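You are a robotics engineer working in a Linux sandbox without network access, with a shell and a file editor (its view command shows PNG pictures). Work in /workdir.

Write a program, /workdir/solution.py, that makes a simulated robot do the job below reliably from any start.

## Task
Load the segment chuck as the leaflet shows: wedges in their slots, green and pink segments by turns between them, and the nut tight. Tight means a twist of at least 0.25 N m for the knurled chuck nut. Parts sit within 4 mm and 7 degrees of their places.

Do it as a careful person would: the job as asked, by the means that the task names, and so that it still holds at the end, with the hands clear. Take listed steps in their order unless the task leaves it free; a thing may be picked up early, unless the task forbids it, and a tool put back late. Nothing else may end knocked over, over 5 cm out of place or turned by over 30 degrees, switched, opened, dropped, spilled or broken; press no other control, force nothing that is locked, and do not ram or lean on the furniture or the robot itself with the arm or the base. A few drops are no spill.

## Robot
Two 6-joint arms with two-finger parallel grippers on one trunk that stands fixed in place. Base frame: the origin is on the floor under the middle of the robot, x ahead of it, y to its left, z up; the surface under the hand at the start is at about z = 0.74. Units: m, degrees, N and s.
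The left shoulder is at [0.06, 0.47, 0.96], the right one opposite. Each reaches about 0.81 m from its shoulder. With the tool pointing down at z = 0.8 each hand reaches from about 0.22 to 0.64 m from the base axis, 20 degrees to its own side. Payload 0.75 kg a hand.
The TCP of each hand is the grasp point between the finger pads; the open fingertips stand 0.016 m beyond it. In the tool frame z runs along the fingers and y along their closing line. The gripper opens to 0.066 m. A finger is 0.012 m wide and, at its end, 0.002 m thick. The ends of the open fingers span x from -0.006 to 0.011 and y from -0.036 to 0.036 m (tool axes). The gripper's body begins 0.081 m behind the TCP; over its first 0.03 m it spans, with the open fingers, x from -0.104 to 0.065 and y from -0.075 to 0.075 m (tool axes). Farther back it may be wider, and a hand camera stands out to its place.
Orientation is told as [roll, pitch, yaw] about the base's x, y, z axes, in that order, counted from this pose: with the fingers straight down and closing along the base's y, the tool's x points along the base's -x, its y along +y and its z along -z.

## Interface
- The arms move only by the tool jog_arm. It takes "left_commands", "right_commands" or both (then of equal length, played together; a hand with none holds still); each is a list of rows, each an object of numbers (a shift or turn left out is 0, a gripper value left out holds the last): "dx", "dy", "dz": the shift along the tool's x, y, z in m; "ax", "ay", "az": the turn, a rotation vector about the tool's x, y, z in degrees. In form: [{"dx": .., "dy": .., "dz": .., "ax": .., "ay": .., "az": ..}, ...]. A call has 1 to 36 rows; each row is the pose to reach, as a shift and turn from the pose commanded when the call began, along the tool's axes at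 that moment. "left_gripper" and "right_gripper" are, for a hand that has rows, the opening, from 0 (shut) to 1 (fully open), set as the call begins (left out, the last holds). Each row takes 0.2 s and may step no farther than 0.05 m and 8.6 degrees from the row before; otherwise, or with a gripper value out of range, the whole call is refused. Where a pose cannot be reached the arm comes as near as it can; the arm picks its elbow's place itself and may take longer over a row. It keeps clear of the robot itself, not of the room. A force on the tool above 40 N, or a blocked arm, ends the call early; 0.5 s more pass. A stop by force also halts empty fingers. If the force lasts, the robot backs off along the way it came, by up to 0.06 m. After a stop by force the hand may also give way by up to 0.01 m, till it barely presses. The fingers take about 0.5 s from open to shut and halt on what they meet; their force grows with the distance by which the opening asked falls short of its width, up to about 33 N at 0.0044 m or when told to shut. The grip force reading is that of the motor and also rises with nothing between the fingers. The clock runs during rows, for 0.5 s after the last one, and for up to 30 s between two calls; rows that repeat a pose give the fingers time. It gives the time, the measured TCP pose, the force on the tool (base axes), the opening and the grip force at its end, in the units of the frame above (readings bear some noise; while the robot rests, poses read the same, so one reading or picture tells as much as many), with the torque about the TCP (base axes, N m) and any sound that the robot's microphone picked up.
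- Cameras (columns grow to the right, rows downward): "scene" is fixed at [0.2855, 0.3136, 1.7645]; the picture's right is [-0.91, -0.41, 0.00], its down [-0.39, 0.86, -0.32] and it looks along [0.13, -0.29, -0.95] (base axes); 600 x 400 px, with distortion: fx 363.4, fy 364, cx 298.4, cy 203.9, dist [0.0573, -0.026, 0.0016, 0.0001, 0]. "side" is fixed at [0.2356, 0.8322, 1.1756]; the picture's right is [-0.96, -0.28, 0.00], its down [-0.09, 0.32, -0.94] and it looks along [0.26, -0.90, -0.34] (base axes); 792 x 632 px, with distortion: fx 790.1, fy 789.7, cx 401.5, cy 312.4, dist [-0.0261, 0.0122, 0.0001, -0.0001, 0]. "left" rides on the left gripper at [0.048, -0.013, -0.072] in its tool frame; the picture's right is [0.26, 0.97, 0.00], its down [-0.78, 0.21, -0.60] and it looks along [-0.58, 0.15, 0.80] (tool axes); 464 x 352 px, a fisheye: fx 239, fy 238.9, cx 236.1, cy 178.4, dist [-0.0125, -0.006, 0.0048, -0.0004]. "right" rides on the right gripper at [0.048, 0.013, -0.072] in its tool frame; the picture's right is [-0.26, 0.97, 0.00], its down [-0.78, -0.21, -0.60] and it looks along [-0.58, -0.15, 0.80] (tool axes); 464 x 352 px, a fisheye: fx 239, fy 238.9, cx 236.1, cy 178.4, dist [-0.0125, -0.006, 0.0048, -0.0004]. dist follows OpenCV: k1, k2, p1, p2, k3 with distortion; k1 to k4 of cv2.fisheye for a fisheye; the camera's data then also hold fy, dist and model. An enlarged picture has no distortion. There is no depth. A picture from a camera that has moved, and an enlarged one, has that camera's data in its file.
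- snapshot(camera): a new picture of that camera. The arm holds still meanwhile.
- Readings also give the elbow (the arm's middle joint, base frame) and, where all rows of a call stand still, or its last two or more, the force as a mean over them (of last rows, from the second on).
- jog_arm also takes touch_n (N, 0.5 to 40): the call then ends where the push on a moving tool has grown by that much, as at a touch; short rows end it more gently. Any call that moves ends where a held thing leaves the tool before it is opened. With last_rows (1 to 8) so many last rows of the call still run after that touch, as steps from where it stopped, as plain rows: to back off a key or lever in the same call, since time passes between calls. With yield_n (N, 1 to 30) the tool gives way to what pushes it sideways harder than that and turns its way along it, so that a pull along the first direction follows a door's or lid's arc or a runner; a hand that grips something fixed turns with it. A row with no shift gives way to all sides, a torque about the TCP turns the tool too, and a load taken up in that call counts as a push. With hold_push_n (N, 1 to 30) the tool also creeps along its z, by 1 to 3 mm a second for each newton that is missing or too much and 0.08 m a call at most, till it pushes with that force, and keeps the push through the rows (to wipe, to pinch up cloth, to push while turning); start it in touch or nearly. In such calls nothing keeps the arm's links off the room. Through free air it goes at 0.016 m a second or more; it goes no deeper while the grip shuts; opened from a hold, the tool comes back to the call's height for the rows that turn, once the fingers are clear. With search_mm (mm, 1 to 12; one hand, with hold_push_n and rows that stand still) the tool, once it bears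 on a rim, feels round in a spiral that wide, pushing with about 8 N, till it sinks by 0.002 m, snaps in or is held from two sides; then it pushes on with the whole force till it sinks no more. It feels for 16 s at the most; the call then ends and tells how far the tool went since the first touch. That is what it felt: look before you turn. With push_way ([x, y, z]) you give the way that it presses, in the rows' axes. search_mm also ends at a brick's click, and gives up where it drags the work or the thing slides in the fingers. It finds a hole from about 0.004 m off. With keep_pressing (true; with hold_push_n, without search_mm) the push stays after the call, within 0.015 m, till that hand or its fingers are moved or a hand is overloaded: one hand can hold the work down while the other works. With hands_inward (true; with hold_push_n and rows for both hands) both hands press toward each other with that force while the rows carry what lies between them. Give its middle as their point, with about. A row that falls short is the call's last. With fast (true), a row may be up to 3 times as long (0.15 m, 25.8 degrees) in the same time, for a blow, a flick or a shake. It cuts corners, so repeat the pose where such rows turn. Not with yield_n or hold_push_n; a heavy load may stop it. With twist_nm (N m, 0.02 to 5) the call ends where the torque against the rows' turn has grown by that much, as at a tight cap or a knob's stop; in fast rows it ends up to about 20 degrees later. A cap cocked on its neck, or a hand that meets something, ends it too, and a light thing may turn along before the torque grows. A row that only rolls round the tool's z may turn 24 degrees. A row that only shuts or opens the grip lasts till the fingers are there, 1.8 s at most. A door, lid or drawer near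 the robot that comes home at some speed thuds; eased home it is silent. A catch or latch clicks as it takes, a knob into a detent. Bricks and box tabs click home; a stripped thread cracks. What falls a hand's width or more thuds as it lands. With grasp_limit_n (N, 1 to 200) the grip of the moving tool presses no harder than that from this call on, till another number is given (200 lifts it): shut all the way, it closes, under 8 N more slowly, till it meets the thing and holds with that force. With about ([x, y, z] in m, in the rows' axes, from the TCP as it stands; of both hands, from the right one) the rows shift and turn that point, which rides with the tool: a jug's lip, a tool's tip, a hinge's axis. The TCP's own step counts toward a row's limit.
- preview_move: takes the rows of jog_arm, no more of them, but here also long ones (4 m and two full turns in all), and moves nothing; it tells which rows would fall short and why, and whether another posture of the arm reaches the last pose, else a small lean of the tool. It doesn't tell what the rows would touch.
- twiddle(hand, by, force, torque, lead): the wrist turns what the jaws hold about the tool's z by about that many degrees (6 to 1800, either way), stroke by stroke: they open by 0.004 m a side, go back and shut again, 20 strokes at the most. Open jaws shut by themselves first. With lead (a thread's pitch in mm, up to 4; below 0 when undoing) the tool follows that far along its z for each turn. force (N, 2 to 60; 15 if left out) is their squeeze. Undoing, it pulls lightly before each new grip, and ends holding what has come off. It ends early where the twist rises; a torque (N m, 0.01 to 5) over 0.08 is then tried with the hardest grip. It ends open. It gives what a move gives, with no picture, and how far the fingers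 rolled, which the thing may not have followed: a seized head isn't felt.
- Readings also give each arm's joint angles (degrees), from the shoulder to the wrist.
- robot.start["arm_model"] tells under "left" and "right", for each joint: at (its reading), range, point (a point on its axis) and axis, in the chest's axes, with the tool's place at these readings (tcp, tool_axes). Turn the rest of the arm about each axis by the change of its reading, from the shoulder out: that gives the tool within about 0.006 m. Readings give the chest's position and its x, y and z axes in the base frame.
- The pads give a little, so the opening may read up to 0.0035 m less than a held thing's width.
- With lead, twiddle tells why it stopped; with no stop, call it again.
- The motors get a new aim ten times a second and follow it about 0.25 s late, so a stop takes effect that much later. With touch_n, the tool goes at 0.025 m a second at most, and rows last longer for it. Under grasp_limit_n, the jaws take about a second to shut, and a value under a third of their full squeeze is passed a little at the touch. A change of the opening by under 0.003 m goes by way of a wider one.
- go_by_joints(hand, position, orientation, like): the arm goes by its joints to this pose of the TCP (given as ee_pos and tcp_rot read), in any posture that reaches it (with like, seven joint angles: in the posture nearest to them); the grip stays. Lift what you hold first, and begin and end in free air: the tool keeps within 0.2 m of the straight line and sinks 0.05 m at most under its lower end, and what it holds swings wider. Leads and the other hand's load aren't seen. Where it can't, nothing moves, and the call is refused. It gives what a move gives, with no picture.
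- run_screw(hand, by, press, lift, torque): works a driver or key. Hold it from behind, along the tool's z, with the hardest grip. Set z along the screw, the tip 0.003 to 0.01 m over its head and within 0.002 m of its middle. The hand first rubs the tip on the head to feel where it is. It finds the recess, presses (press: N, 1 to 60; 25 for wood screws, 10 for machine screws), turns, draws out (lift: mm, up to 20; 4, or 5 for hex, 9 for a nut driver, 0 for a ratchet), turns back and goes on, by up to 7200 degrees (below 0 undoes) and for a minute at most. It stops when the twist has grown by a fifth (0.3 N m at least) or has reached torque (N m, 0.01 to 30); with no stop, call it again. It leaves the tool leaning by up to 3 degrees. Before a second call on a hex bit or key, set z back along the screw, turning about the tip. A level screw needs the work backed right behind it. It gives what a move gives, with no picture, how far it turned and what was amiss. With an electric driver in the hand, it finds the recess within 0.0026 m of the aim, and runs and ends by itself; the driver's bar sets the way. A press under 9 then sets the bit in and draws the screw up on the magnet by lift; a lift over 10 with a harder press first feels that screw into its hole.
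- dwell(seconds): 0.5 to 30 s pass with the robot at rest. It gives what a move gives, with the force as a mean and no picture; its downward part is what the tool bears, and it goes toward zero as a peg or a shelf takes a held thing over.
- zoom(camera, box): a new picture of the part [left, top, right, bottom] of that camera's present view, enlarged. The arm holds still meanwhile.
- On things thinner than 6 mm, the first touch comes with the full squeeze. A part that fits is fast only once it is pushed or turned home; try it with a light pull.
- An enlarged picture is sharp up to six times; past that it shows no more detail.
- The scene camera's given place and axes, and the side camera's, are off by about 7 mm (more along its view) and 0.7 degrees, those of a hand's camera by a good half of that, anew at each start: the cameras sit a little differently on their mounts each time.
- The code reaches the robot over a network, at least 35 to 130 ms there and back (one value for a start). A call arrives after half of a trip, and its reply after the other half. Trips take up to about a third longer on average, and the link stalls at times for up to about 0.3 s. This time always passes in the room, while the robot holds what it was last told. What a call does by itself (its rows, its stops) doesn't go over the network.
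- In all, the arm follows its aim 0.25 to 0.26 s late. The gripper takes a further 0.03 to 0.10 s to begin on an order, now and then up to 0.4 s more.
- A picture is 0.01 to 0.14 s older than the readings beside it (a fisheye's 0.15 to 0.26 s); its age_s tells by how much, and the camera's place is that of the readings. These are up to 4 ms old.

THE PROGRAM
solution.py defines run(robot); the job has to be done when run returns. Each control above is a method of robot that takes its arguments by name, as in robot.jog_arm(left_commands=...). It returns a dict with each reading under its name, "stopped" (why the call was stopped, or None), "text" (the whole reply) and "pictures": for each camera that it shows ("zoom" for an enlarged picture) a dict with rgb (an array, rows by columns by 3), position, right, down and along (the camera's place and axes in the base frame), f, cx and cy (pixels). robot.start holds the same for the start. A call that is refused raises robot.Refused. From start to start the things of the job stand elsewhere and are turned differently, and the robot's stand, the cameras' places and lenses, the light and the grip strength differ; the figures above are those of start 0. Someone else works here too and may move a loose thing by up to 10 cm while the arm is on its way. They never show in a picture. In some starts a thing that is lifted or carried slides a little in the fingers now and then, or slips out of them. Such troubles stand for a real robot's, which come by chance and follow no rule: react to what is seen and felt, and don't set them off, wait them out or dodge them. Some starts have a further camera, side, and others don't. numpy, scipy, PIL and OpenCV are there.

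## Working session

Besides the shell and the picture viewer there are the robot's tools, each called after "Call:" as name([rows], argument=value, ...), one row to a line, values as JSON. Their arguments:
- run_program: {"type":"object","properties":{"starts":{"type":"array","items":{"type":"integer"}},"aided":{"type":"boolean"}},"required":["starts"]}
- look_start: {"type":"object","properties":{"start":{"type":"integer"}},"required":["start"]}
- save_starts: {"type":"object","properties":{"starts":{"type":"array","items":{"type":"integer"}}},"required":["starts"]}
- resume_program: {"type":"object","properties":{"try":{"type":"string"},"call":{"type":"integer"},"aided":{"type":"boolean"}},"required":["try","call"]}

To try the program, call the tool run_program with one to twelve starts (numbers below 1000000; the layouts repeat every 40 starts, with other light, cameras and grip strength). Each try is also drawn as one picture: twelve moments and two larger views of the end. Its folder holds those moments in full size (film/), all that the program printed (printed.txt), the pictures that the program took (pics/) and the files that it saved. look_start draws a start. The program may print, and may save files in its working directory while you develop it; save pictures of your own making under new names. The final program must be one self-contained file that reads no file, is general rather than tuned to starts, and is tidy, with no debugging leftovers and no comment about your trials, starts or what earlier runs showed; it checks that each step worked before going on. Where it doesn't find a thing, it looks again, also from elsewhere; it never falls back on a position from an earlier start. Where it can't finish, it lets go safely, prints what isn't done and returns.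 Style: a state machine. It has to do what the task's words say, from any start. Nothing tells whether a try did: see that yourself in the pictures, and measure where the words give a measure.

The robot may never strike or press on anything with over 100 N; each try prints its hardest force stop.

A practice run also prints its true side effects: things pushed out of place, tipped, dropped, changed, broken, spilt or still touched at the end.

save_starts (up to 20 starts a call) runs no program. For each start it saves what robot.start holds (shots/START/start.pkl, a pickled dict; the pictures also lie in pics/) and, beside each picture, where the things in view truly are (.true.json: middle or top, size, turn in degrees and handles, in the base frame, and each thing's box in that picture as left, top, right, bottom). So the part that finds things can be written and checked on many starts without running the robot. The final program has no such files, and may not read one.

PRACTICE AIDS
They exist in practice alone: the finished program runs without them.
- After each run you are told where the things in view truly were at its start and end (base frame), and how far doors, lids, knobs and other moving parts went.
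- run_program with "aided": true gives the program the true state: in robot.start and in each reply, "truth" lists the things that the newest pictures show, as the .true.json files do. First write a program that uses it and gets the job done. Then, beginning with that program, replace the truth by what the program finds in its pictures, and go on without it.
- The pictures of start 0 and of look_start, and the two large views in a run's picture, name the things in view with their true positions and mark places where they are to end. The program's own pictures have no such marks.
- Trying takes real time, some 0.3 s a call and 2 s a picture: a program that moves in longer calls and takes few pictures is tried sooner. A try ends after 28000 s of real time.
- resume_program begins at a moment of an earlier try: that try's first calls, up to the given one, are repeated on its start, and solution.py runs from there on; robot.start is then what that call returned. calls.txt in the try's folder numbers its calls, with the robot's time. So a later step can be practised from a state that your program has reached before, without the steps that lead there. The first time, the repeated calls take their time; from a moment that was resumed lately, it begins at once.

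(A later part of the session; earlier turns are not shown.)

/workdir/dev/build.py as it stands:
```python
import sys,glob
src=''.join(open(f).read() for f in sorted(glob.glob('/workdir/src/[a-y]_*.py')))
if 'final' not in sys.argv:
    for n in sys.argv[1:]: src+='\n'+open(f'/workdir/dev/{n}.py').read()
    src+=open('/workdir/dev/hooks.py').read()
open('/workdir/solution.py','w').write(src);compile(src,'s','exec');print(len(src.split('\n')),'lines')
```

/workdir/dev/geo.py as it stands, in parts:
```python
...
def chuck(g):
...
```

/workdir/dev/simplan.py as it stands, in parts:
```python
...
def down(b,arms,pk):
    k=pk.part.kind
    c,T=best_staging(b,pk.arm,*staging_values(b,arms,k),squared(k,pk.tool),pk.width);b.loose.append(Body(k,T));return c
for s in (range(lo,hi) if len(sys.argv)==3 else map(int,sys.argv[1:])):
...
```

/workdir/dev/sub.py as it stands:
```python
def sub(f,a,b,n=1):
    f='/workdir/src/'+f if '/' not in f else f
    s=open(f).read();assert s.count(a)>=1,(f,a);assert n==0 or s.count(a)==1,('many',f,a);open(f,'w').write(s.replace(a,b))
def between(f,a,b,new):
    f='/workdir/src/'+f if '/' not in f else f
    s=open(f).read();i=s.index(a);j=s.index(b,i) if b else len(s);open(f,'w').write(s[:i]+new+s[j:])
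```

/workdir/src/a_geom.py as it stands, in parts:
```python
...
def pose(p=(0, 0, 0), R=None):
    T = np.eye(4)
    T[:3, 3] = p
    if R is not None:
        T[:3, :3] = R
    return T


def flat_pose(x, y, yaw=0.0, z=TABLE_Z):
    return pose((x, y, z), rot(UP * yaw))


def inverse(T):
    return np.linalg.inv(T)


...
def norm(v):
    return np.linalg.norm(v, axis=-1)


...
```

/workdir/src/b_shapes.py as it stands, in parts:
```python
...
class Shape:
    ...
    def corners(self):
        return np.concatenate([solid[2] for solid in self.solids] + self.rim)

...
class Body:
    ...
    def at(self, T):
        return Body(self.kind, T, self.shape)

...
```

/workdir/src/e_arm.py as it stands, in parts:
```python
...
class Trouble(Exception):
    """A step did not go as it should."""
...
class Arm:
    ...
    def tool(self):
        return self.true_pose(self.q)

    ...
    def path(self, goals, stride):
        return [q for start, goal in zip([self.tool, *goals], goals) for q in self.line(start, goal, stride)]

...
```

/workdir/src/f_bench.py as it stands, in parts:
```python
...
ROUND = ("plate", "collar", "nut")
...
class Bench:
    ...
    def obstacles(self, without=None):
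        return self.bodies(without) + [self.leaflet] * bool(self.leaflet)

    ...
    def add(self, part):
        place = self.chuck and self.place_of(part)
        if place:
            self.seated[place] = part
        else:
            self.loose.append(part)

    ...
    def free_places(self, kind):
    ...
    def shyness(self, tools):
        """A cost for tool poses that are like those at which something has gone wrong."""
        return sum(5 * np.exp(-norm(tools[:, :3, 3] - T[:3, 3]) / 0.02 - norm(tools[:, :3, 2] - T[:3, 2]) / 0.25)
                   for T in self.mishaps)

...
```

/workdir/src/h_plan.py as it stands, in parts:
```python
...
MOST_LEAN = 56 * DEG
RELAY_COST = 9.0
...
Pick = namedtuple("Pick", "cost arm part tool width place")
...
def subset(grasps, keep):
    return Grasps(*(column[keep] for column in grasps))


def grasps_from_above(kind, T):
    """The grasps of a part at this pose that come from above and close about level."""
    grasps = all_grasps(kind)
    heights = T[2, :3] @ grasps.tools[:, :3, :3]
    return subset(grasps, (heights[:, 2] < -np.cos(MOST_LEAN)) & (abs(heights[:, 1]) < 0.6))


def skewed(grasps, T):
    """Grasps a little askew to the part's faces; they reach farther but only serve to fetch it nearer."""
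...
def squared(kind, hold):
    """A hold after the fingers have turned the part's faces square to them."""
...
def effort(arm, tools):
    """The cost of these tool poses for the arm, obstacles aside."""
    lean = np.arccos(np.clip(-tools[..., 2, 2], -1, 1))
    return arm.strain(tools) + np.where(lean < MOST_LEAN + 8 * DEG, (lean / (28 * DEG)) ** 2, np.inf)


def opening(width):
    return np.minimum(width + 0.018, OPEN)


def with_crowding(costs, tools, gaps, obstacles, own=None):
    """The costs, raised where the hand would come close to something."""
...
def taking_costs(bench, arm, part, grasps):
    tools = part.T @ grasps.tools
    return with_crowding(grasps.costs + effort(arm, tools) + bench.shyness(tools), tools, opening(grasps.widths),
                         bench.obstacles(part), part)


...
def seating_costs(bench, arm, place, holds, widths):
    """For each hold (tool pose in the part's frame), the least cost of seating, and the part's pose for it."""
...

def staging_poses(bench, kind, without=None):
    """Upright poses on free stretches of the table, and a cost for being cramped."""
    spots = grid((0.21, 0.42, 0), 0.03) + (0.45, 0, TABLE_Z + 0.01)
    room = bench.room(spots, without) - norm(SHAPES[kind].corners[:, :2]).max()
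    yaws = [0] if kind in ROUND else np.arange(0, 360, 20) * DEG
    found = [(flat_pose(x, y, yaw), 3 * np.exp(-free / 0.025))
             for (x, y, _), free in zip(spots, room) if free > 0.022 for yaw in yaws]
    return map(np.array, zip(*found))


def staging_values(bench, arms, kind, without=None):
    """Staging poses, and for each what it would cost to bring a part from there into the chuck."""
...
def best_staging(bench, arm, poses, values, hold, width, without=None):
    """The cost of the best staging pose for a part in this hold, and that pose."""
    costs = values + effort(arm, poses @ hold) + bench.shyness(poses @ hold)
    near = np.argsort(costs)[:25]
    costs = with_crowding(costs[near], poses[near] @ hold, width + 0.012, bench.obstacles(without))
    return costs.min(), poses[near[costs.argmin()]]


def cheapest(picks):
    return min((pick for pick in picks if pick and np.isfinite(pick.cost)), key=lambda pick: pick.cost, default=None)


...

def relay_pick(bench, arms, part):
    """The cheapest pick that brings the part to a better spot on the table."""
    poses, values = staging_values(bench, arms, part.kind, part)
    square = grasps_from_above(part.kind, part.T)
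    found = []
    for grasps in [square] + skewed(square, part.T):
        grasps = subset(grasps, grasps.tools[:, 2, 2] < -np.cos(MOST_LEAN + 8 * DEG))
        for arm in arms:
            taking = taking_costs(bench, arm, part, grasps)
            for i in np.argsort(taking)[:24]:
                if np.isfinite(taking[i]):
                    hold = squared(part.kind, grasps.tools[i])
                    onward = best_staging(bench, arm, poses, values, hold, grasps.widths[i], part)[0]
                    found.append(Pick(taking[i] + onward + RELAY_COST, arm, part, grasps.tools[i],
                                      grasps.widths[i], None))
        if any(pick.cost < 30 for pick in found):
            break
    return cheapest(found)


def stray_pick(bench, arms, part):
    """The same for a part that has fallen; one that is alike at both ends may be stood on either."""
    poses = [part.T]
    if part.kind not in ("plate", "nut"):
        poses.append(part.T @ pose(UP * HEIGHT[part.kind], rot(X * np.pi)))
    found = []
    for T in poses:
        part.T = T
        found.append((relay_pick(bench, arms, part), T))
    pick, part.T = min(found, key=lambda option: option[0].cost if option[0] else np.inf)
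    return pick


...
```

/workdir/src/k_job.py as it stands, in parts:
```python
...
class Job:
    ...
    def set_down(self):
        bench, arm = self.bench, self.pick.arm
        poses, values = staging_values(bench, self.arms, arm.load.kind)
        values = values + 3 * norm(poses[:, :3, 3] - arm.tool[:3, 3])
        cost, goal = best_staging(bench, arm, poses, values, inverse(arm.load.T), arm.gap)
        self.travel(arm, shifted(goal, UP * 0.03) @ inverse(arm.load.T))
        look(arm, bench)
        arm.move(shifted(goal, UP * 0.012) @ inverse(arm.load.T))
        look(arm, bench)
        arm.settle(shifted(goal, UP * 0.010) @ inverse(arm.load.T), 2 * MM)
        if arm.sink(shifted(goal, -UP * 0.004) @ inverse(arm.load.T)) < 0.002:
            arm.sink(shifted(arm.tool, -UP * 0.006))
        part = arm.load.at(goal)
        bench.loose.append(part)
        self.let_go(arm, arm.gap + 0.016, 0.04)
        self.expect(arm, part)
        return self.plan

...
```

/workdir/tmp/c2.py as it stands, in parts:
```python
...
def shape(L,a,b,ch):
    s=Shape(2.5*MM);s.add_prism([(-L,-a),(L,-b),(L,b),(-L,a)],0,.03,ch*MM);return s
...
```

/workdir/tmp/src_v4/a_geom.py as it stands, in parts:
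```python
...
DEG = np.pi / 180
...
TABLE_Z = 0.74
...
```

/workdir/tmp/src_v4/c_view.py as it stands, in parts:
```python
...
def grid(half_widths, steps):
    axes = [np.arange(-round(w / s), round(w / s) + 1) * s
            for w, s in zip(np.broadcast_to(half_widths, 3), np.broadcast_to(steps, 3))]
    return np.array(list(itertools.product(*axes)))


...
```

```bash
cd /workdir && grep -h "^== take" runs/01[0-6]*/out.txt | grep -v "0.022\|0.026,\|0.008\|0.038, 'cost', np.float64([0-9]\.\|0.03,\|0.0424" | cut -c1-170; for r in $(ls runs | grep ^016); do grep -l "0.064, 'cost" runs/$r/out.txt; done
```

```text
== take t=31.9 c21 ('left', 'pink', array([0.42, 0.1 ]), None, 'lean', 0, 'w', np.float64(0.026), 'cost', np.float64(10.1))
== take t=475.3 c317 ('left', 'green', array([0.56, 0.11]), ('pocket', 2), 'lean', 32, 'w', np.float64(0.026), 'cost', np.float64(5.4))
== take t=510.1 c341 ('left', 'green', array([0.64, 0.23]), ('pocket', 4), 'lean', 32, 'w', np.float64(0.026), 'cost', np.float64(5.6))
== take t=520.4 c343 ('left', 'green', array([0.53, 0.22]), ('pocket', 4), 'lean', 8, 'w', np.float64(0.026), 'cost', np.float64(2.4))
== take t=566.9 c368 ('left', 'green', array([0.52, 0.39]), ('pocket', 2), 'lean', 16, 'w', np.float64(0.026), 'cost', np.float64(3.1))
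== take t=606.0 c393 ('left', 'green', array([0.53, 0.29]), ('pocket', 0), 'lean', 24, 'w', np.float64(0.026), 'cost', np.float64(3.7))
== take t=707.5 c466 ('left', 'green', array([0.51, 0.15]), ('pocket', 0), 'lean', 24, 'w', np.float64(0.026), 'cost', np.float64(3.7))
== take t=750.5 c499 ('left', 'pink', array([0.29, 0.24]), ('pocket', 3), 'lean', 9, 'w', np.float64(0.026), 'cost', np.float64(1.4))
== take t=820.9 c554 ('left', 'pink', array([0.42, 0.38]), ('pocket', 5), 'lean', 8, 'w', np.float64(0.026), 'cost', np.float64(1.5))
== take t=870.6 c589 ('left', 'pink', array([0.4 , 0.26]), ('pocket', 1), 'lean', 24, 'w', np.float64(0.064), 'cost', np.float64(15.1))
== take t=959.7 c655 ('right', 'pink', array([0.3 , 0.15]), ('pocket', 1), 'lean', 24, 'w', np.float64(0.026), 'cost', np.float64(5.4))
== take t=1003.3 c681 ('left', 'plate', array([0.3 , 0.43]), ('plate', 0), 'lean', 8, 'w', np.float64(0.038), 'cost', np.float64(1.9))
== take t=1042.0 c702 ('right', 'collar', array([ 0.47, -0.39]), ('collar', 0), 'lean', 0, 'w', np.float64(0.03), 'cost', np.float64(2.3))
== take t=2098.5 c1490 ('left', 'green', array([0.57, 0.21]), ('pocket', 3), 'lean', 8, 'w', np.float64(0.026), 'cost', np.float64(2.4))
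== take t=2152.1 c1524 ('left', 'green', array([0.68, 0.27]), ('pocket', 5), 'lean', 40, 'w', np.float64(0.026), 'cost', np.float64(7.2))
== take t=2251.4 c1599 ('right', 'green', array([ 0.33, -0.18]), ('pocket', 5), 'lean', 0, 'w', np.float64(0.026), 'cost', np.float64(1.1))
== take t=2316.7 c1644 ('left', 'green', array([0.66, 0.13]), None, 'lean', 41, 'w', np.float64(0.064), 'cost', np.float64(27.3))
== take t=2352.9 c1663 ('left', 'green', array([0.39, 0.36]), ('pocket', 1), 'lean', 16, 'w', np.float64(0.026), 'cost', np.float64(3.0))
== take t=2469.0 c1742 ('left', 'green', array([0.39, 0.36]), ('pocket', 1), 'lean', 16, 'w', np.float64(0.026), 'cost', np.float64(3.1))
== take t=2568.2 c1819 ('left', 'pink', array([0.5 , 0.24]), ('pocket', 4), 'lean', 8, 'w', np.float64(0.026), 'cost', np.float64(1.6))
== take t=2607.7 c1843 ('left', 'pink', array([0.5 , 0.15]), ('pocket', 2), 'lean', 8, 'w', np.float64(0.026), 'cost', np.float64(2.1))
== take t=2645.9 c1868 ('left', 'pink', array([0.56, 0.35]), ('pocket', 0), 'lean', 25, 'w', np.float64(0.064), 'cost', np.float64(15.3))
== take t=2677.8 c1886 ('right', 'pink', array([0.51, 0.03]), ('pocket', 0), 'lean', 24, 'w', np.float64(0.026), 'cost', np.float64(7.2))
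== take t=2732.4 c1921 ('left', 'plate', array([0.35, 0.18]), ('plate', 0), 'lean', 8, 'w', np.float64(0.038), 'cost', np.float64(1.8))
== take t=2778.6 c1946 ('right', 'collar', array([ 0.7 , -0.17]), ('collar', 0), 'lean', 40, 'w', np.float64(0.03), 'cost', np.float64(9.1))
== take t=32.3 c21 ('left', 'pink', array([0.42, 0.1 ]), None, 'lean', 0, 'w', np.float64(0.026), 'cost', np.float64(10.1))
== take t=399.3 c244 ('left', 'green', array([0.56, 0.11]), ('pocket', 1), 'lean', 24, 'w', np.float64(0.026), 'cost', np.float64(3.5))
== take t=446.6 c276 ('left', 'green', array([0.62, 0.36]), ('pocket', 5), 'lean', 8, 'w', np.float64(0.026), 'cost', np.float64(7.5))
== take t=503.8 c313 ('left', 'green', array([0.65, 0.23]), ('pocket', 3), 'lean', 16, 'w', np.float64(0.064), 'cost', np.float64(12.0))
== take t=546.0 c341 ('left', 'pink', array([0.42, 0.42]), ('pocket', 2), 'lean', 8, 'w', np.float64(0.026), 'cost', np.float64(1.3))
== take t=585.5 c366 ('left', 'pink', array([0.57, 0.2 ]), ('pocket', 4), 'lean', 16, 'w', np.float64(0.026), 'cost', np.float64(2.1))
== take t=616.7 c386 ('left', 'pink', array([0.43, 0.32]), ('pocket', 0), 'lean', 24, 'w', np.float64(0.064), 'cost', np.float64(14.6))
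== take t=661.9 c419 ('left', 'plate', array([0.36, 0.23]), ('plate', 0), 'lean', 8, 'w', np.float64(0.038), 'cost', np.float64(1.7))
== take t=696.5 c440 ('right', 'collar', array([ 0.34, -0.16]), ('collar', 0), 'lean', 16, 'w', np.float64(0.03), 'cost', np.float64(2.6))
== take t=265.7 c166 ('left', 'green', array([0.53, 0.22]), ('pocket', 4), 'lean', 8, 'w', np.float64(0.026), 'cost', np.float64(2.4))
== take t=308.5 c191 ('left', 'green', array([0.52, 0.39]), ('pocket', 2), 'lean', 16, 'w', np.float64(0.026), 'cost', np.float64(3.1))
== take t=347.1 c215 ('left', 'green', array([0.53, 0.29]), ('pocket', 0), 'lean', 24, 'w', np.float64(0.026), 'cost', np.float64(3.6))
== take t=388.4 c240 ('left', 'pink', array([0.29, 0.24]), ('pocket', 3), 'lean', 8, 'w', np.float64(0.026), 'cost', np.float64(1.4))
== take t=430.3 c263 ('left', 'pink', array([0.42, 0.38]), ('pocket', 5), 'lean', 8, 'w', np.float64(0.026), 'cost', np.float64(1.5))
== take t=461.3 c283 ('left', 'pink', array([0.4 , 0.26]), None, 'lean', 0, 'w', np.float64(0.026), 'cost', np.float64(15.7))
== take t=495.6 c302 ('right', 'pink', array([0.3 , 0.15]), ('pocket', 1), 'lean', 24, 'w', np.float64(0.026), 'cost', np.float64(5.6))
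== take t=536.6 c324 ('left', 'plate', array([0.3 , 0.42]), ('plate', 0), 'lean', 8, 'w', np.float64(0.038), 'cost', np.float64(1.8))
== take t=578.4 c348 ('right', 'collar', array([ 0.47, -0.39]), ('collar', 0), 'lean', 16, 'w', np.float64(0.03), 'cost', np.float64(2.5))
== take t=278.4 c182 ('left', 'green', array([0.62, 0.37]), ('pocket', 5), 'lean', 8, 'w', np.float64(0.026), 'cost', np.float64(2.1))
== take t=320.8 c208 ('left', 'green', array([0.54, 0.19]), ('pocket', 3), 'lean', 8, 'w', np.float64(0.026), 'cost', np.float64(4.9))
== take t=413.4 c283 ('left', 'green', array([0.48, 0.15]), ('pocket', 3), 'lean', 16, 'w', np.float64(0.026), 'cost', np.float64(2.7))
== take t=440.4 c303 ('left', 'green', array([0.62, 0.28]), ('pocket', 1), 'lean', 24, 'w', np.float64(0.026), 'cost', np.float64(5.5))
== take t=481.8 c325 ('left', 'pink', array([0.41, 0.43]), ('pocket', 4), 'lean', 8, 'w', np.float64(0.026), 'cost', np.float64(1.3))
== take t=515.1 c346 ('left', 'pink', array([0.39, 0.21]), ('pocket', 0), 'lean', 8, 'w', np.float64(0.026), 'cost', np.float64(1.7))
== take t=598.5 c408 ('left', 'pink', array([0.33, 0.18]), ('pocket', 0), 'lean', 8, 'w', np.float64(0.026), 'cost', np.float64(1.7))
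== take t=628.8 c430 ('left', 'pink', array([0.46, 0.3 ]), None, 'lean', 0, 'w', np.float64(0.026), 'cost', np.float64(15.2))
== take t=655.4 c447 ('right', 'pink', array([0.3 , 0.15]), ('pocket', 2), 'lean', 24, 'w', np.float64(0.026), 'cost', np.float64(5.0))
== take t=695.5 c472 ('left', 'plate', array([0.28, 0.33]), ('plate', 0), 'lean', 8, 'w', np.float64(0.038), 'cost', np.float64(1.9))
== take t=735.3 c495 ('right', 'collar', array([ 0.57, -0.19]), ('collar', 0), 'lean', 16, 'w', np.float64(0.03), 'cost', np.float64(2.8))
== take t=333.1 c201 ('left', 'green', array([0.57, 0.21]), ('pocket', 3), 'lean', 8, 'w', np.float64(0.026), 'cost', np.float64(2.4))
== take t=374.2 c224 ('left', 'green', array([0.68, 0.27]), ('pocket', 5), 'lean', 40, 'w', np.float64(0.026), 'cost', np.float64(7.3))
== take t=313.9 c219 ('left', 'green', array([0.61, 0.24]), ('pocket', 5), 'lean', 8, 'w', np.float64(0.026), 'cost', np.float64(3.2))
== take t=358.4 c243 ('left', 'green', array([0.59, 0.16]), ('pocket', 1), 'lean', 16, 'w', np.float64(0.026), 'cost', np.float64(4.4))
== take t=391.9 c265 ('left', 'green', array([0.62, 0.05]), None, 'lean', 48, 'w', np.float64(0.026), 'cost', np.float64(24.4))
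== take t=416.9 c281 ('right', 'green', array([ 0.36, -0.21]), ('pocket', 3), 'lean', 8, 'w', np.float64(0.026), 'cost', np.float64(1.6))
== take t=464.3 c312 ('left', 'pink', array([0.48, 0.1 ]), ('pocket', 0), 'lean', 8, 'w', np.float64(0.026), 'cost', np.float64(1.9))
== take t=505.5 c337 ('left', 'pink', array([0.34, 0.3 ]), ('pocket', 4), 'lean', 16, 'w', np.float64(0.026), 'cost', np.float64(2.6))
== take t=540.6 c360 ('left', 'pink', array([0.54, 0.2 ]), ('pocket', 2), 'lean', 40, 'w', np.float64(0.026), 'cost', np.float64(9.6))
== take t=577.1 c385 ('left', 'plate', array([0.36, 0.15]), ('plate', 0), 'lean', 16, 'w', np.float64(0.038), 'cost', np.float64(2.2))
== take t=620.5 c412 ('left', 'plate', array([0.39, 0.24]), ('plate', 0), 'lean', 16, 'w', np.float64(0.038), 'cost', np.float64(2.2))
== take t=662.2 c435 ('left', 'plate', array([0.39, 0.24]), ('plate', 0), 'lean', 16, 'w', np.float64(0.038), 'cost', np.float64(2.2))
== take t=706.6 c463 ('left', 'plate', array([0.39, 0.24]), ('plate', 0), 'lean', 16, 'w', np.float64(0.038), 'cost', np.float64(2.2))
== take t=747.4 c484 ('left', 'plate', array([0.39, 0.24]), ('plate', 0), 'lean', 16, 'w', np.float64(0.038), 'cost', np.float64(2.2))
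== take t=779.7 c511 ('left', 'plate', array([0.39, 0.24]), ('plate', 0), 'lean', 16, 'w', np.float64(0.038), 'cost', np.float64(2.2))
== take t=819.9 c534 ('left', 'plate', array([0.39, 0.24]), ('plate', 0), 'lean', 16, 'w', np.float64(0.038), 'cost', np.float64(2.2))
== take t=856.2 c557 ('left', 'plate', array([0.39, 0.24]), ('plate', 0), 'lean', 16, 'w', np.float64(0.038), 'cost', np.float64(2.2))
== take t=891.1 c579 ('left', 'plate', array([0.39, 0.24]), ('plate', 0), 'lean', 16, 'w', np.float64(0.038), 'cost', np.float64(2.2))
== take t=925.4 c600 ('left', 'plate', array([0.39, 0.24]), ('plate', 0), 'lean', 16, 'w', np.float64(0.038), 'cost', np.float64(2.2))
== take t=55.4 c38 ('left', 'collar', array([0.34, 0.06]), None, 'lean', 0, 'w', np.float64(0.03), 'cost', np.float64(9.8))
== take t=454.4 c312 ('left', 'green', array([0.53, 0.22]), ('pocket', 1), 'lean', 8, 'w', np.float64(0.026), 'cost', np.float64(3.6))
== take t=500.3 c339 ('left', 'green', array([0.57, 0.1 ]), ('pocket', 5), 'lean', 24, 'w', np.float64(0.026), 'cost', np.float64(5.1))
== take t=540.5 c365 ('left', 'green', array([0.61, 0.19]), ('pocket', 3), 'lean', 16, 'w', np.float64(0.064), 'cost', np.float64(11.3))
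== take t=597.1 c408 ('left', 'pink', array([0.58, 0.34]), ('pocket', 2), 'lean', 0, 'w', np.float64(0.026), 'cost', np.float64(1.7))
== take t=633.6 c433 ('left', 'pink', array([0.5 , 0.09]), ('pocket', 4), 'lean', 8, 'w', np.float64(0.026), 'cost', np.float64(2.4))
== take t=666.2 c455 ('left', 'pink', array([0.63, 0.09]), None, 'lean', 37, 'w', np.float64(0.038), 'cost', np.float64(28.5))
== take t=710.4 c489 ('right', 'pink', array([ 0.38, -0.18]), ('pocket', 0), 'lean', 8, 'w', np.float64(0.026), 'cost', np.float64(1.8))
== take t=745.9 c511 ('left', 'plate', array([0.37, 0.27]), ('plate', 0), 'lean', 8, 'w', np.float64(0.038), 'cost', np.float64(1.8))
== take t=792.2 c537 ('left', 'collar', array([0.33, 0.15]), ('collar', 0), 'lean', 8, 'w', np.float64(0.03), 'cost', np.float64(2.3))
== take t=31.8 c21 ('left', 'pink', array([0.43, 0.04]), None, 'lean', 8, 'w', np.float64(0.026), 'cost', np.float64(11.0))
== take t=383.6 c267 ('left', 'green', array([0.64, 0.11]), ('pocket', 3), 'lean', 32, 'w', np.float64(0.064), 'cost', np.float64(14.0))
== take t=433.4 c293 ('left', 'green', array([0.57, 0.05]), None, 'lean', 48, 'w', np.float64(0.026), 'cost', np.float64(24.2))
== take t=466.6 c313 ('left', 'green', array([0.48, 0.42]), ('pocket', 5), 'lean', 16, 'w', np.float64(0.026), 'cost', np.float64(2.5))
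== take t=508.0 c338 ('left', 'green', array([0.73, 0.2 ]), None, 'lean', 48, 'w', np.float64(0.038), 'cost', np.float64(33.5))
== take t=539.2 c355 ('right', 'green', array([0.3 , 0.12]), ('pocket', 1), 'lean', 24, 'w', np.float64(0.026), 'cost', np.float64(4.5))
== take t=582.7 c378 ('left', 'pink', array([0.55, 0.28]), ('pocket', 4), 'lean', 8, 'w', np.float64(0.026), 'cost', np.float64(1.9))
== take t=624.1 c402 ('left', 'pink', array([0.39, 0.36]), ('pocket', 2), 'lean', 16, 'w', np.float64(0.026), 'cost', np.float64(3.0))
== take t=76.0 c52 ('left', 'collar', array([0.39, 0.14]), None, 'lean', 0, 'w', np.float64(0.03), 'cost', np.float64(10.0))
== take t=410.6 c258 ('left', 'green', array([0.61, 0.4 ]), ('pocket', 0), 'lean', 8, 'w', np.float64(0.026), 'cost', np.float64(2.5))
== take t=459.1 c283 ('left', 'green', array([0.59, 0.31]), ('pocket', 2), 'lean', 16, 'w', np.float64(0.026), 'cost', np.float64(6.3))
== take t=516.1 c321 ('left', 'green', array([0.61, 0.2 ]), ('pocket', 4), 'lean', 16, 'w', np.float64(0.064), 'cost', np.float64(11.3))
== take t=558.1 c350 ('left', 'pink', array([0.49, 0.38]), ('pocket', 5), 'lean', 0, 'w', np.float64(0.026), 'cost', np.float64(1.2))
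== take t=597.4 c375 ('left', 'pink', array([0.51, 0.29]), ('pocket', 3), 'lean', 8, 'w', np.float64(0.026), 'cost', np.float64(1.7))
== take t=630.4 c397 ('left', 'pink', array([0.52, 0.19]), ('pocket', 1), 'lean', 24, 'w', np.float64(0.026), 'cost', np.float64(7.1))
== take t=678.0 c424 ('left', 'plate', array([0.39, 0.43]), ('plate', 0), 'lean', 8, 'w', np.float64(0.038), 'cost', np.float64(1.5))
== take t=716.7 c445 ('left', 'plate', array([0.42, 0.36]), ('plate', 0), 'lean', 8, 'w', np.float64(0.038), 'cost', np.float64(1.5))
== take t=753.0 c465 ('left', 'collar', array([0.36, 0.21]), ('collar', 0), 'lean', 0, 'w', np.float64(0.03), 'cost', np.float64(1.8))
== take t=31.8 c21 ('left', 'plate', array([0.39, 0.02]), None, 'lean', 8, 'w', np.float64(0.038), 'cost', np.float64(10.7))
== take t=289.9 c181 ('right', 'wedge', array([ 0.67, -0.19]), None, 'lean', 40, 'w', np.float64(0.051), 'cost', np.float64(23.6))
== take t=349.8 c219 ('left', 'green', array([0.58, 0.18]), ('pocket', 2), 'lean', 16, 'w', np.float64(0.026), 'cost', np.float64(2.4))
== take t=394.2 c243 ('left', 'green', array([0.58, 0.31]), ('pocket', 0), 'lean', 8, 'w', np.float64(0.026), 'cost', np.float64(2.9))
== take t=429.1 c265 ('left', 'green', array([0.67, 0.38]), ('pocket', 4), 'lean', 40, 'w', np.float64(0.026), 'cost', np.float64(10.1))
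== take t=465.7 c289 ('left', 'pink', array([0.45, 0.29]), ('pocket', 1), 'lean', 0, 'w', np.float64(0.026), 'cost', np.float64(1.2))
== take t=501.2 c311 ('left', 'pink', array([0.63, 0.27]), ('pocket', 3), 'lean', 16, 'w', np.float64(0.026), 'cost', np.float64(5.1))
== take t=538.4 c335 ('left', 'pink', array([0.46, 0.16]), ('pocket', 5), 'lean', 32, 'w', np.float64(0.026), 'cost', np.float64(8.8))
== take t=573.4 c356 ('left', 'plate', array([0.36, 0.21]), ('plate', 0), 'lean', 8, 'w', np.float64(0.038), 'cost', np.float64(1.8))
== take t=610.6 c376 ('right', 'collar', array([ 0.42, -0.46]), ('collar', 0), 'lean', 16, 'w', np.float64(0.03), 'cost', np.float64(2.6))
== take t=31.8 c21 ('left', 'pink', array([0.42, 0.1 ]), None, 'lean', 0, 'w', np.float64(0.026), 'cost', np.float64(10.1))
== take t=424.2 c280 ('left', 'green', array([0.62, 0.36]), ('pocket', 3), 'lean', 8, 'w', np.float64(0.026), 'cost', np.float64(2.6))
== take t=474.4 c308 ('left', 'green', array([0.56, 0.11]), ('pocket', 1), 'lean', 24, 'w', np.float64(0.026), 'cost', np.float64(3.4))
== take t=504.3 c328 ('left', 'green', array([0.65, 0.23]), None, 'lean', 16, 'w', np.float64(0.064), 'cost', np.float64(25.4))
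== take t=529.7 c344 ('left', 'green', array([0.57, 0.36]), ('pocket', 5), 'lean', 24, 'w', np.float64(0.026), 'cost', np.float64(4.4))
== take t=572.6 c368 ('left', 'pink', array([0.42, 0.42]), ('pocket', 2), 'lean', 8, 'w', np.float64(0.026), 'cost', np.float64(1.3))
== take t=623.9 c402 ('left', 'pink', array([0.57, 0.2 ]), ('pocket', 4), 'lean', 16, 'w', np.float64(0.026), 'cost', np.float64(2.4))
== take t=659.2 c423 ('left', 'pink', array([0.43, 0.32]), ('pocket', 0), 'lean', 24, 'w', np.float64(0.064), 'cost', np.float64(14.8))
== take t=704.2 c454 ('left', 'plate', array([0.36, 0.23]), ('plate', 0), 'lean', 8, 'w', np.float64(0.038), 'cost', np.float64(1.9))
== take t=737.3 c474 ('right', 'collar', array([ 0.34, -0.16]), ('collar', 0), 'lean', 8, 'w', np.float64(0.03), 'cost', np.float64(2.4))
== take t=282.8 c182 ('left', 'green', array([0.54, 0.32]), ('pocket', 3), 'lean', 0, 'w', np.float64(0.026), 'cost', np.float64(1.7))
== take t=328.9 c208 ('left', 'green', array([0.54, 0.14]), ('pocket', 5), 'lean', 16, 'w', np.float64(0.026), 'cost', np.float64(3.1))
== take t=363.4 c230 ('left', 'green', array([0.69, 0.18]), None, 'lean', 40, 'w', np.float64(0.064), 'cost', np.float64(29.9))
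== take t=392.2 c249 ('left', 'green', array([0.57, 0.21]), ('pocket', 1), 'lean', 32, 'w', np.float64(0.026), 'cost', np.float64(7.0))
== take t=443.7 c284 ('left', 'pink', array([0.45, 0.14]), ('pocket', 4), 'lean', 8, 'w', np.float64(0.026), 'cost', np.float64(1.6))
== take t=476.9 c306 ('left', 'pink', array([0.48, 0.34]), ('pocket', 2), 'lean', 8, 'w', np.float64(0.026), 'cost', np.float64(2.0))
== take t=512.7 c331 ('right', 'pink', array([0.33, 0.14]), ('pocket', 0), 'lean', 24, 'w', np.float64(0.026), 'cost', np.float64(7.9))
== take t=558.2 c358 ('left', 'plate', array([0.37, 0.3 ]), ('plate', 0), 'lean', 16, 'w', np.float64(0.038), 'cost', np.float64(2.0))
== take t=597.7 c382 ('right', 'collar', array([ 0.65, -0.36]), ('collar', 0), 'lean', 16, 'w', np.float64(0.03), 'cost', np.float64(3.0))
== take t=31.6 c21 ('left', 'pink', array([0.41, 0.07]), None, 'lean', 8, 'w', np.float64(0.026), 'cost', np.float64(10.2))
== take t=500.8 c323 ('left', 'green', array([0.61, 0.3 ]), ('pocket', 4), 'lean', 8, 'w', np.float64(0.026), 'cost', np.float64(2.4))
== take t=546.6 c349 ('left', 'green', array([0.6 , 0.08]), ('pocket', 2), 'lean', 24, 'w', np.float64(0.064), 'cost', np.float64(13.2))
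== take t=581.1 c373 ('left', 'green', array([0.71, 0.2 ]), None, 'lean', 40, 'w', np.float64(0.038), 'cost', np.float64(30.1))
== take t=282.3 c181 ('left', 'green', array([0.54, 0.14]), ('pocket', 0), 'lean', 16, 'w', np.float64(0.026), 'cost', np.float64(3.5))
== take t=323.3 c203 ('right', 'green', array([0.57, 0.02]), ('pocket', 2), 'lean', 48, 'w', np.float64(0.026), 'cost', np.float64(10.3))
== take t=364.6 c226 ('left', 'green', array([0.61, 0.14]), None, 'lean', 32, 'w', np.float64(0.026), 'cost', np.float64(18.8))
== take t=394.3 c242 ('left', 'green', array([0.45, 0.36]), ('pocket', 4), 'lean', 32, 'w', np.float64(0.026), 'cost', np.float64(5.1))
== take t=434.2 c263 ('left', 'pink', array([0.34, 0.23]), ('pocket', 1), 'lean', 24, 'w', np.float64(0.026), 'cost', np.float64(4.4))
== take t=474.9 c288 ('right', 'pink', array([0.44, 0.03]), ('pocket', 3), 'lean', 16, 'w', np.float64(0.026), 'cost', np.float64(5.0))
== take t=518.6 c310 ('left', 'pink', array([0.51, 0.04]), ('pocket', 5), 'lean', 24, 'w', np.float64(0.026), 'cost', np.float64(5.2))
== take t=559.1 c334 ('right', 'plate', array([0.33, 0.09]), ('plate', 0), 'lean', 16, 'w', np.float64(0.038), 'cost', np.float64(3.5))
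== take t=598.8 c355 ('right', 'collar', array([ 0.68, -0.37]), ('collar', 0), 'lean', 24, 'w', np.float64(0.03), 'cost', np.float64(3.6))
== take t=32.2 c21 ('right', 'collar', array([ 0.36, -0.06]), None, 'lean', 0, 'w', np.float64(0.03), 'cost', np.float64(9.9))
== take t=318.4 c202 ('left', 'green', array([0.64, 0.24]), ('pocket', 1), 'lean', 32, 'w', np.float64(0.026), 'cost', np.float64(8.2))
== take t=383.4 c248 ('left', 'green', array([0.63, 0.09]), ('pocket', 5), 'lean', 40, 'w', np.float64(0.064), 'cost', np.float64(19.7))
== take t=429.9 c272 ('left', 'green', array([0.75, 0.21]), None, 'lean', 48, 'w', np.float64(0.064), 'cost', np.float64(34.5))
== take t=476.2 c294 ('right', 'green', array([ 0.54, -0.06]), ('pocket', 3), 'lean', 16, 'w', np.float64(0.026), 'cost', np.float64(5.7))
== take t=525.9 c322 ('left', 'pink', array([0.41, 0.25]), ('pocket', 0), 'lean', 0, 'w', np.float64(0.026), 'cost', np.float64(1.6))
== take t=571.2 c347 ('left', 'pink', array([0.47, 0.37]), ('pocket', 2), 'lean', 24, 'w', np.float64(0.026), 'cost', np.float64(5.1))
== take t=618.7 c371 ('left', 'pink', array([0.51, 0.13]), ('pocket', 4), 'lean', 32, 'w', np.float64(0.026), 'cost', np.float64(6.2))
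== take t=653.2 c392 ('left', 'plate', array([0.37, 0.13]), ('plate', 0), 'lean', 16, 'w', np.float64(0.038), 'cost', np.float64(2.8))
== take t=685.6 c413 ('right', 'collar', array([ 0.33, -0.24]), ('collar', 0), 'lean', 0, 'w', np.float64(0.03), 'cost', np.float64(1.4))
== take t=322.6 c225 ('left', 'green', array([0.58, 0.29]), ('pocket', 3), 'lean', 0, 'w', np.float64(0.026), 'cost', np.float64(2.5))
== take t=364.7 c248 ('left', 'green', array([0.52, 0.1 ]), ('pocket', 5), 'lean', 16, 'w', np.float64(0.026), 'cost', np.float64(4.5))
== take t=396.4 c269 ('left', 'green', array([0.6 , 0.08]), None, 'lean', 40, 'w', np.float64(0.064), 'cost', np.float64(29.5))
== take t=426.6 c289 ('right', 'green', array([ 0.3 , -0.18]), ('pocket', 1), 'lean', 8, 'w', np.float64(0.026), 'cost', np.float64(1.3))
== take t=508.9 c349 ('left', 'pink', array([0.42, 0.1 ]), ('pocket', 4), 'lean', 8, 'w', np.float64(0.026), 'cost', np.float64(1.7))
== take t=548.7 c373 ('left', 'pink', array([0.45, 0.31]), ('pocket', 2), 'lean', 16, 'w', np.float64(0.026), 'cost', np.float64(3.0))
== take t=585.6 c395 ('left', 'pink', array([0.46, 0.2 ]), ('pocket', 0), 'lean', 24, 'w', np.float64(0.026), 'cost', np.float64(6.5))
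== take t=667.9 c456 ('left', 'plate', array([0.29, 0.2 ]), ('plate', 0), 'lean', 16, 'w', np.float64(0.038), 'cost', np.float64(2.2))
== take t=700.7 c475 ('left', 'plate', array([0.42, 0.24]), ('plate', 0), 'lean', 16, 'w', np.float64(0.038), 'cost', np.float64(2.3))
== take t=733.5 c495 ('right', 'collar', array([ 0.5 , -0.54]), ('collar', 0), 'lean', 0, 'w', np.float64(0.03), 'cost', np.float64(1.6))
== take t=237.7 c163 ('right', 'wedge', array([ 0.74, -0.3 ]), None, 'lean', 37, 'w', np.float64(0.034), 'cost', np.float64(31.0))
== take t=354.7 c251 ('left', 'green', array([0.64, 0.4 ]), ('pocket', 4), 'lean', 16, 'w', np.float64(0.026), 'cost', np.float64(2.6))
== take t=403.1 c275 ('left', 'green', array([0.61, 0.31]), ('pocket', 2), 'lean', 0, 'w', np.float64(0.026), 'cost', np.float64(3.9))
== take t=439.6 c296 ('left', 'green', array([0.62, 0.19]), None, 'lean', 32, 'w', np.float64(0.026), 'cost', np.float64(21.8))
== take t=472.2 c315 ('right', 'green', array([ 0.3 , -0.15]), ('pocket', 0), 'lean', 8, 'w', np.float64(0.026), 'cost', np.float64(1.5))
== take t=512.7 c339 ('left', 'pink', array([0.51, 0.3 ]), ('pocket', 3), 'lean', 0, 'w', np.float64(0.026), 'cost', np.float64(1.4))
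== take t=553.5 c362 ('left', 'pink', array([0.57, 0.2 ]), ('pocket', 5), 'lean', 16, 'w', np.float64(0.026), 'cost', np.float64(3.8))
== take t=634.9 c416 ('left', 'pink', array([0.54, 0.41]), ('pocket', 1), 'lean', 24, 'w', np.float64(0.026), 'cost', np.float64(4.0))
== take t=674.8 c439 ('left', 'plate', array([0.4 , 0.31]), ('plate', 0), 'lean', 8, 'w', np.float64(0.038), 'cost', np.float64(2.0))
== take t=716.6 c463 ('right', 'collar', array([ 0.36, -0.23]), ('collar', 0), 'lean', 8, 'w', np.float64(0.03), 'cost', np.float64(2.4))
```

```bash
cd /workdir && python3 - <<'EOF'
import sys;sys.path.insert(0,'dev')
from sub import *
between('h_plan.py','def staging_poses','def cheapest','''class Staging:
    """Upright poses for a part on free stretches of the table, and what it costs to bring it on from each."""

    def __init__(self, bench, arms, part):
        self.bench, self.part = bench, part
        spots = grid((0.21, 0.42, 0), 0.03) + (0.45, 0, TABLE_Z + 0.01)
        room = bench.room(spots, part) - norm(part.shape.corners[:, :2]).max()
        yaws = [0] if part.kind in ROUND else np.arange(0, 360, 20) * DEG
        self.poses = np.array([flat_pose(x, y, yaw) for x, y, _ in spots[room > 0.022] for yaw in yaws])
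        self.cramp = np.repeat(3 * np.exp(-room[room > 0.022] / 0.025), len(yaws))
        self.onward = []
        self.checked = set()
        if bench.lane:
            far = np.min([norm(self.poses[:, :2, 3] - arm.chain.shoulder[:2]) for arm in arms], 0)
            self.dead_ends = (np.maximum(abs(far - 0.4) - 0.06, 0) / 0.05) ** 2
        else:
            self.dead_ends = 40 + 100 * norm(self.poses[:, :2, 3] - bench.chuck.T[:2, 3])
            grasps = grasps_from_above(part.kind, pose())
            for arm in arms:
                costs = grasps.costs + np.min([seating_costs(bench, arm, place, grasps.tools, grasps.widths)[0]
                                               for place in bench.free_places(part.kind)], 0)
                best = np.argsort(costs)[:80]
                tools = self.poses[:, None] @ grasps.tools[best]
                self.onward.append((tools, opening(grasps.widths[best]), effort(arm, tools) + costs[best]))
        self.values = np.min([self.dead_ends] + [costs.min(1) for _, _, costs in self.onward], 0)

    def value(self, i):
        """The cost of going on from one pose, now with a view to what stands round it."""
        if i not in self.checked:
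            self.checked.add(i)
            self.values[i] = self.dead_ends[i]
            for tools, gaps, costs in self.onward:
                best = np.argsort(costs[i])[:16]
                crowded = with_crowding(costs[i, best], tools[i, best], gaps[best], self.bench.obstacles(self.part))
                self.values[i] = min(self.values[i], crowded.min())
        return self.values[i]

    def best(self, arm, hold, width, limit=np.inf):
        """The least cost, under a limit, of setting the part down in this hold and going on, and the pose for it."""
        tools = self.poses @ hold
        costs = self.cramp + effort(arm, tools) + self.bench.shyness(tools) + 3 * norm((self.poses - self.part.T)[:, :2, 3])
        found = np.inf, None
        for i in np.argsort(costs + self.values)[:200]:
            if costs[i] + self.values[i] < min(limit, found[0]):
                cost = with_crowding(costs[[i]], tools[[i]], width + 0.012, self.bench.obstacles(self.part))[0]
                if np.isfinite(cost) and cost + self.value(i) < found[0]:
                    found = cost + self.value(i), self.poses[i]
        return found


''')
between('h_plan.py','def relay_pick','def stray_pick','''def relay_pick(bench, arms, part):
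    """The cheapest pick that brings the part to a better spot on the table."""
    staging = Staging(bench, arms, part)
    square = grasps_from_above(part.kind, part.T)
    best = Pick(np.inf, *[None] * 5)
    for grasps in [square] + skewed(square, part.T):
        grasps = subset(grasps, grasps.tools[:, 2, 2] < -np.cos(MOST_LEAN + 8 * DEG))
        for arm in arms if best.cost > 30 else []:
            taking = taking_costs(bench, arm, part, grasps) + RELAY_COST
            for i in np.argsort(taking)[:24]:
                if taking[i] < best.cost:
                    hold, width = grasps.tools[i], grasps.widths[i]
                    onward = staging.best(arm, squared(part.kind, hold), width, best.cost - taking[i])[0]
                    best = cheapest([best, Pick(taking[i] + onward, arm, part, hold, width, None)]) or best
    return cheapest([best])


''')
sub('k_job.py','''        poses, values = staging_values(bench, self.arms, arm.load.kind)
        values = values + 3 * norm(poses[:, :3, 3] - arm.tool[:3, 3])
        cost, goal = best_staging(bench, arm, poses, values, inverse(arm.load.T), arm.gap)
''','''        goal = Staging(bench, self.arms, arm.load.at(arm.tool @ arm.load.T)).best(arm, inverse(arm.load.T), arm.gap)[1]
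        if goal is None:
            raise Trouble(f"there is no room to set the {arm.load.kind} down")
''')
sub('/workdir/dev/simplan.py',"c,T=best_staging(b,pk.arm,*staging_values(b,arms,k),squared(k,pk.tool),pk.width)","c,T=Staging(b,arms,pk.part).best(pk.arm,squared(k,pk.tool),pk.width)")
EOF
cd dev; export OMP_NUM_THREADS=1; (timeout 560 python3 simplan.py 0 20 > ../tmp/sp_a.txt 2>&1 &) ; timeout 560 python3 simplan.py 20 40 > ../tmp/sp_b.txt 2>&1; sleep 15; cat ../tmp/sp_a.txt ../tmp/sp_b.txt | sed 's/ w[RL][0-9]*//g' | cut -c1-200
```

```text
0 e0.26 [ 0.35 -0.01] [0.56 0.54] <pink 11> Dl32,11,17cm gL8 gL24 [gL24 w64 c26] gL24 pL8 pL16 pL24 pL16 cR0 nR0 11s
1 e0.18 [ 0.35 -0.01] [0.56 0.54] Dr8,3,8cm gL0 gL16 gL24 pL8 pL8 pL24 pL16 cR0 nR0 9s
2 e0.24 [ 0.35 -0.02] [0.57 0.54] Dl16,8,12cm gL0 gL16 [gL32 w64 c33] gR8 pL8 pL16 pR24 pL16 cR16 nR0 8s
3 e0.31 [ 0.4  -0.04] [0.61 0.55] <pink 11> Dr16,7,13cm gL16 gL24 [gL40 w38 c44] gL40 pL0 pL32 pL32 pL24 cR8 nR0 9s
4 e0.18 [ 0.35 -0.01] [0.56 0.54] <plate 12> Dr32,7,10cm gL0 gL24 gL24 pL8 pL8 [pL0 w26 c15] pR16 pL16 cR8 nR0 9s
5 e0.24 [ 0.35 -0.01] [0.56 0.55] Dl40,7,14cm gL0 gL16 gL32 pL0 pL8 pL40 pL8 cR0 nR0 8s
6 e0.20 [ 0.35 -0.  ] [0.56 0.55] Dr0,2,6cm [wR16 w51 c18] gL0 gL16 gL24 pL8 pL8 pL24 pL16 cR16 [nR32 w42 c17] nR0 10s
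7 e0.24 [ 0.35 -0.01] [0.56 0.55] <pink 12> Dl24,9,16cm gL24 gL24 gL32 pR8 pL8 pL8 pL8 cR0 nR0 9s
8 e0.24 [ 0.35 -0.08] [0.62 0.49] Dl32,6,8cm gL8 gR40 [gL24 w26 c18] gL24 pL8 pL16 pR24 pL24 cR0 nR0 10s
9 e0.25 [ 0.35 -0.09] [0.63 0.48] Dr8,8,15cm gL16 gR40 [gL32 w26 c19] gL32 pL24 pL24 pR16 pR16 cR24 nR0 8s
10 e0.28 [ 0.38 -0.04] [0.6  0.53] <collar 11> Dl40,9,14cm gL32 gL40 [gL48 w64 c37] gR16 pL0 pL32 pL32 pL16 cR0 nR0 10s
11 e0.25 [ 0.35 -0.01] [0.56 0.54] <plate 12> Dl16,10,16cm gL8 gL32 [gL40 w64 c28] gR0 pL0 pL16 pL40 pL16 cR8 nR0 10s
12 e0.25 [ 0.35 -0.01] [0.56 0.54] Dr32,6,14cm gL8 gL32 gL16 pL8 pL8 pL24 pL16 cR0 nR0 8s
13 e0.19 [ 0.35 -0.01] [0.56 0.55] Dr0,10,8cm gL8 gL8 gL24 pL8 pL8 pL24 pL16 cR16 nR0 8s
14 e0.19 [ 0.35 -0.06] [0.61 0.5 ] Dl16,7,7cm gL8 gL24 gR32 pL8 pL16 pR16 pL24 cR8 nR0 7s
15 e0.20 [ 0.35 -0.01] [0.56 0.54] Dr24,9,9cm gL0 gL16 gL24 pL8 pL8 pL24 pL16 cR16 nR0 8s
16 e0.26 [ 0.35 -0.  ] [0.55 0.55] Dr24,4,6cm gL8 gL8 gL32 pL0 pL8 pL40 pL8 cR8 nR0 7s
17 e0.19 [ 0.35 -0.03] [0.58 0.53] Dl8,3,7cm gL0 gL16 [gL32 w64 c30] gR8 pL0 pL16 pL24 pL16 cR0 nR0 9s
18 e0.31 [ 0.4  -0.03] [0.6  0.56] Dr16,3,11cm [wR37 w34 c32] gL16 gL0 [gL48 w26 c26] gR8 pL0 pL24 pL32 pL16 cR8 nR0 8s
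19 e0.26 [ 0.36 -0.02] [0.57 0.54] Dl24,3,5cm gL0 gL16 [gL48 w26 c25] gR16 pL8 pL16 pL24 pL16 cR32 nR0 8s
20 e0.20 [ 0.35 -0.04] [0.58 0.52] Dl8,3,8cm gL0 gL16 gL40 pL8 pL16 pR24 pL16 cR0 nR0 8s
21 e0.24 [ 0.35 -0.03] [0.58 0.53] Dl24,5,11cm gL8 gL16 [gL48 w26 c26] gR8 pL8 pL16 pL40 pL16 cR0 nR0 9s
22 e0.25 [ 0.35 -0.01] [0.55 0.55] Dr0,10,11cm [wR24 w51 c20] gL16 gL16 gL16 pL8 pL8 pL24 pL8 cR0 nR0 10s
23 e0.30 [ 0.4  -0.03] [0.6  0.55] Dr16,7,15cm gL8 gL40 [gL40 w64 c30] gL32 pL16 pL16 [pL0 w26 c25] pR32 pL16 cR40 nR0 8s
24 e0.26 [ 0.36 -0.02] [0.57 0.54] Dl24,7,9cm gL0 gL16 gL24 pL8 pL8 pL24 pL16 cR0 nR0 8s
25 e0.26 [ 0.36 -0.05] [0.6  0.51] Dl16,6,8cm gL24 gL24 [gL32 w64 c31] gR24 pL0 pL24 pR16 pL16 cR0 nR0 9s
26 e0.29 [ 0.38 -0.06] [0.62 0.52] <wedge 10> Dr16,9,17cm gL8 gL24 [gL16 w64 c30] gR24 pL16 pL24 [pL31 w38 c31] pR32 pL24 cL24 nR0 9s
27 e0.25 [ 0.35 -0.01] [0.56 0.54] Dl16,7,9cm gL8 gL16 gL24 pL8 pL8 pL24 pL16 cR24 nR0 9s
28 e0.19 [ 0.35 -0.01] [0.57 0.54] Dr0,9,9cm gL0 gL24 gL24 pL8 pL8 [pL0 w26 c15] pR16 pL16 cR8 nR0 10s
29 e0.23 [ 0.35 -0.02] [0.56 0.54] <collar 11> Dl16,8,15cm [wR24 w51 c18] gL16 gL24 gL16 pL8 pL8 pL24 pL16 cR0 nR0 11s
30 e0.26 [ 0.35 -0.  ] [0.55 0.55] <collar 11> Dr32,12,18cm gL0 gL32 gL24 pL0 pL16 pL24 pL8 cL8 nR0 9s
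31 e0.29 [ 0.38 -0.02] [0.59 0.55] Dr16,5,8cm gL8 gL16 [gL13 w38 c34] gL32 pL0 pL24 pL32 pL16 cR8 nR0 9s
32 e0.19 [ 0.35 -0.  ] [0.56 0.55] Dl16,5,8cm gL8 gL16 gL32 pL0 pL8 pL24 pL8 cR16 nR0 8s
33 e0.20 [ 0.35 -0.01] [0.55 0.55] <collar 11> Dr0,9,12cm gL0 gL16 gL24 pL0 pL8 pL24 pL8 cR0 nR0 10s
34 e0.28 [ 0.36 -0.01] [0.57 0.55] <pink 12> Dr8,9,19cm Dl8,3,4cm gL40 gL24 [gL44 w38 c30] gL16 pL0 pL24 pL32 pL16 cR8 nR0 11s
35 e0.20 [ 0.35 -0.04] [0.58 0.52] Dl16,3,9cm gL16 gL8 gR32 pL0 pL24 pL32 pL16 cR0 nR0 7s
36 e0.31 [ 0.4  -0.03] [0.6  0.56] <wedge 11> Dr32,6,17cm gL0 gL24 [gL13 w38 c35] gL40 pL0 pL24 [pL8 w26 c30] pL32 pL16 cL16 nR0 11s
37 e0.24 [ 0.35 -0.02] [0.57 0.54] Dl16,7,12cm gL8 gL24 gL32 pL8 pL8 pL24 pL16 cR24 nR0 8s
38 e0.26 [ 0.35 -0.02] [0.57 0.54] Dl24,10,12cm gL24 gL24 gL32 pL8 pL8 [pL0 w26 c23] pR32 pL16 cR16 nR0 8s
39 e0.30 [ 0.39 -0.03] [0.6  0.55] <plate 12> Dr32,7,19cm [wR32 w51 c23] gL8 gL24 [gL24 w26 c23] gR32 pL8 pL24 [pL16 w26 c22] pR32 pL16 cR8 nR0 10s
```

```bash
cd /workdir && python3 dev/build.py
```

```text
2237 lines
```

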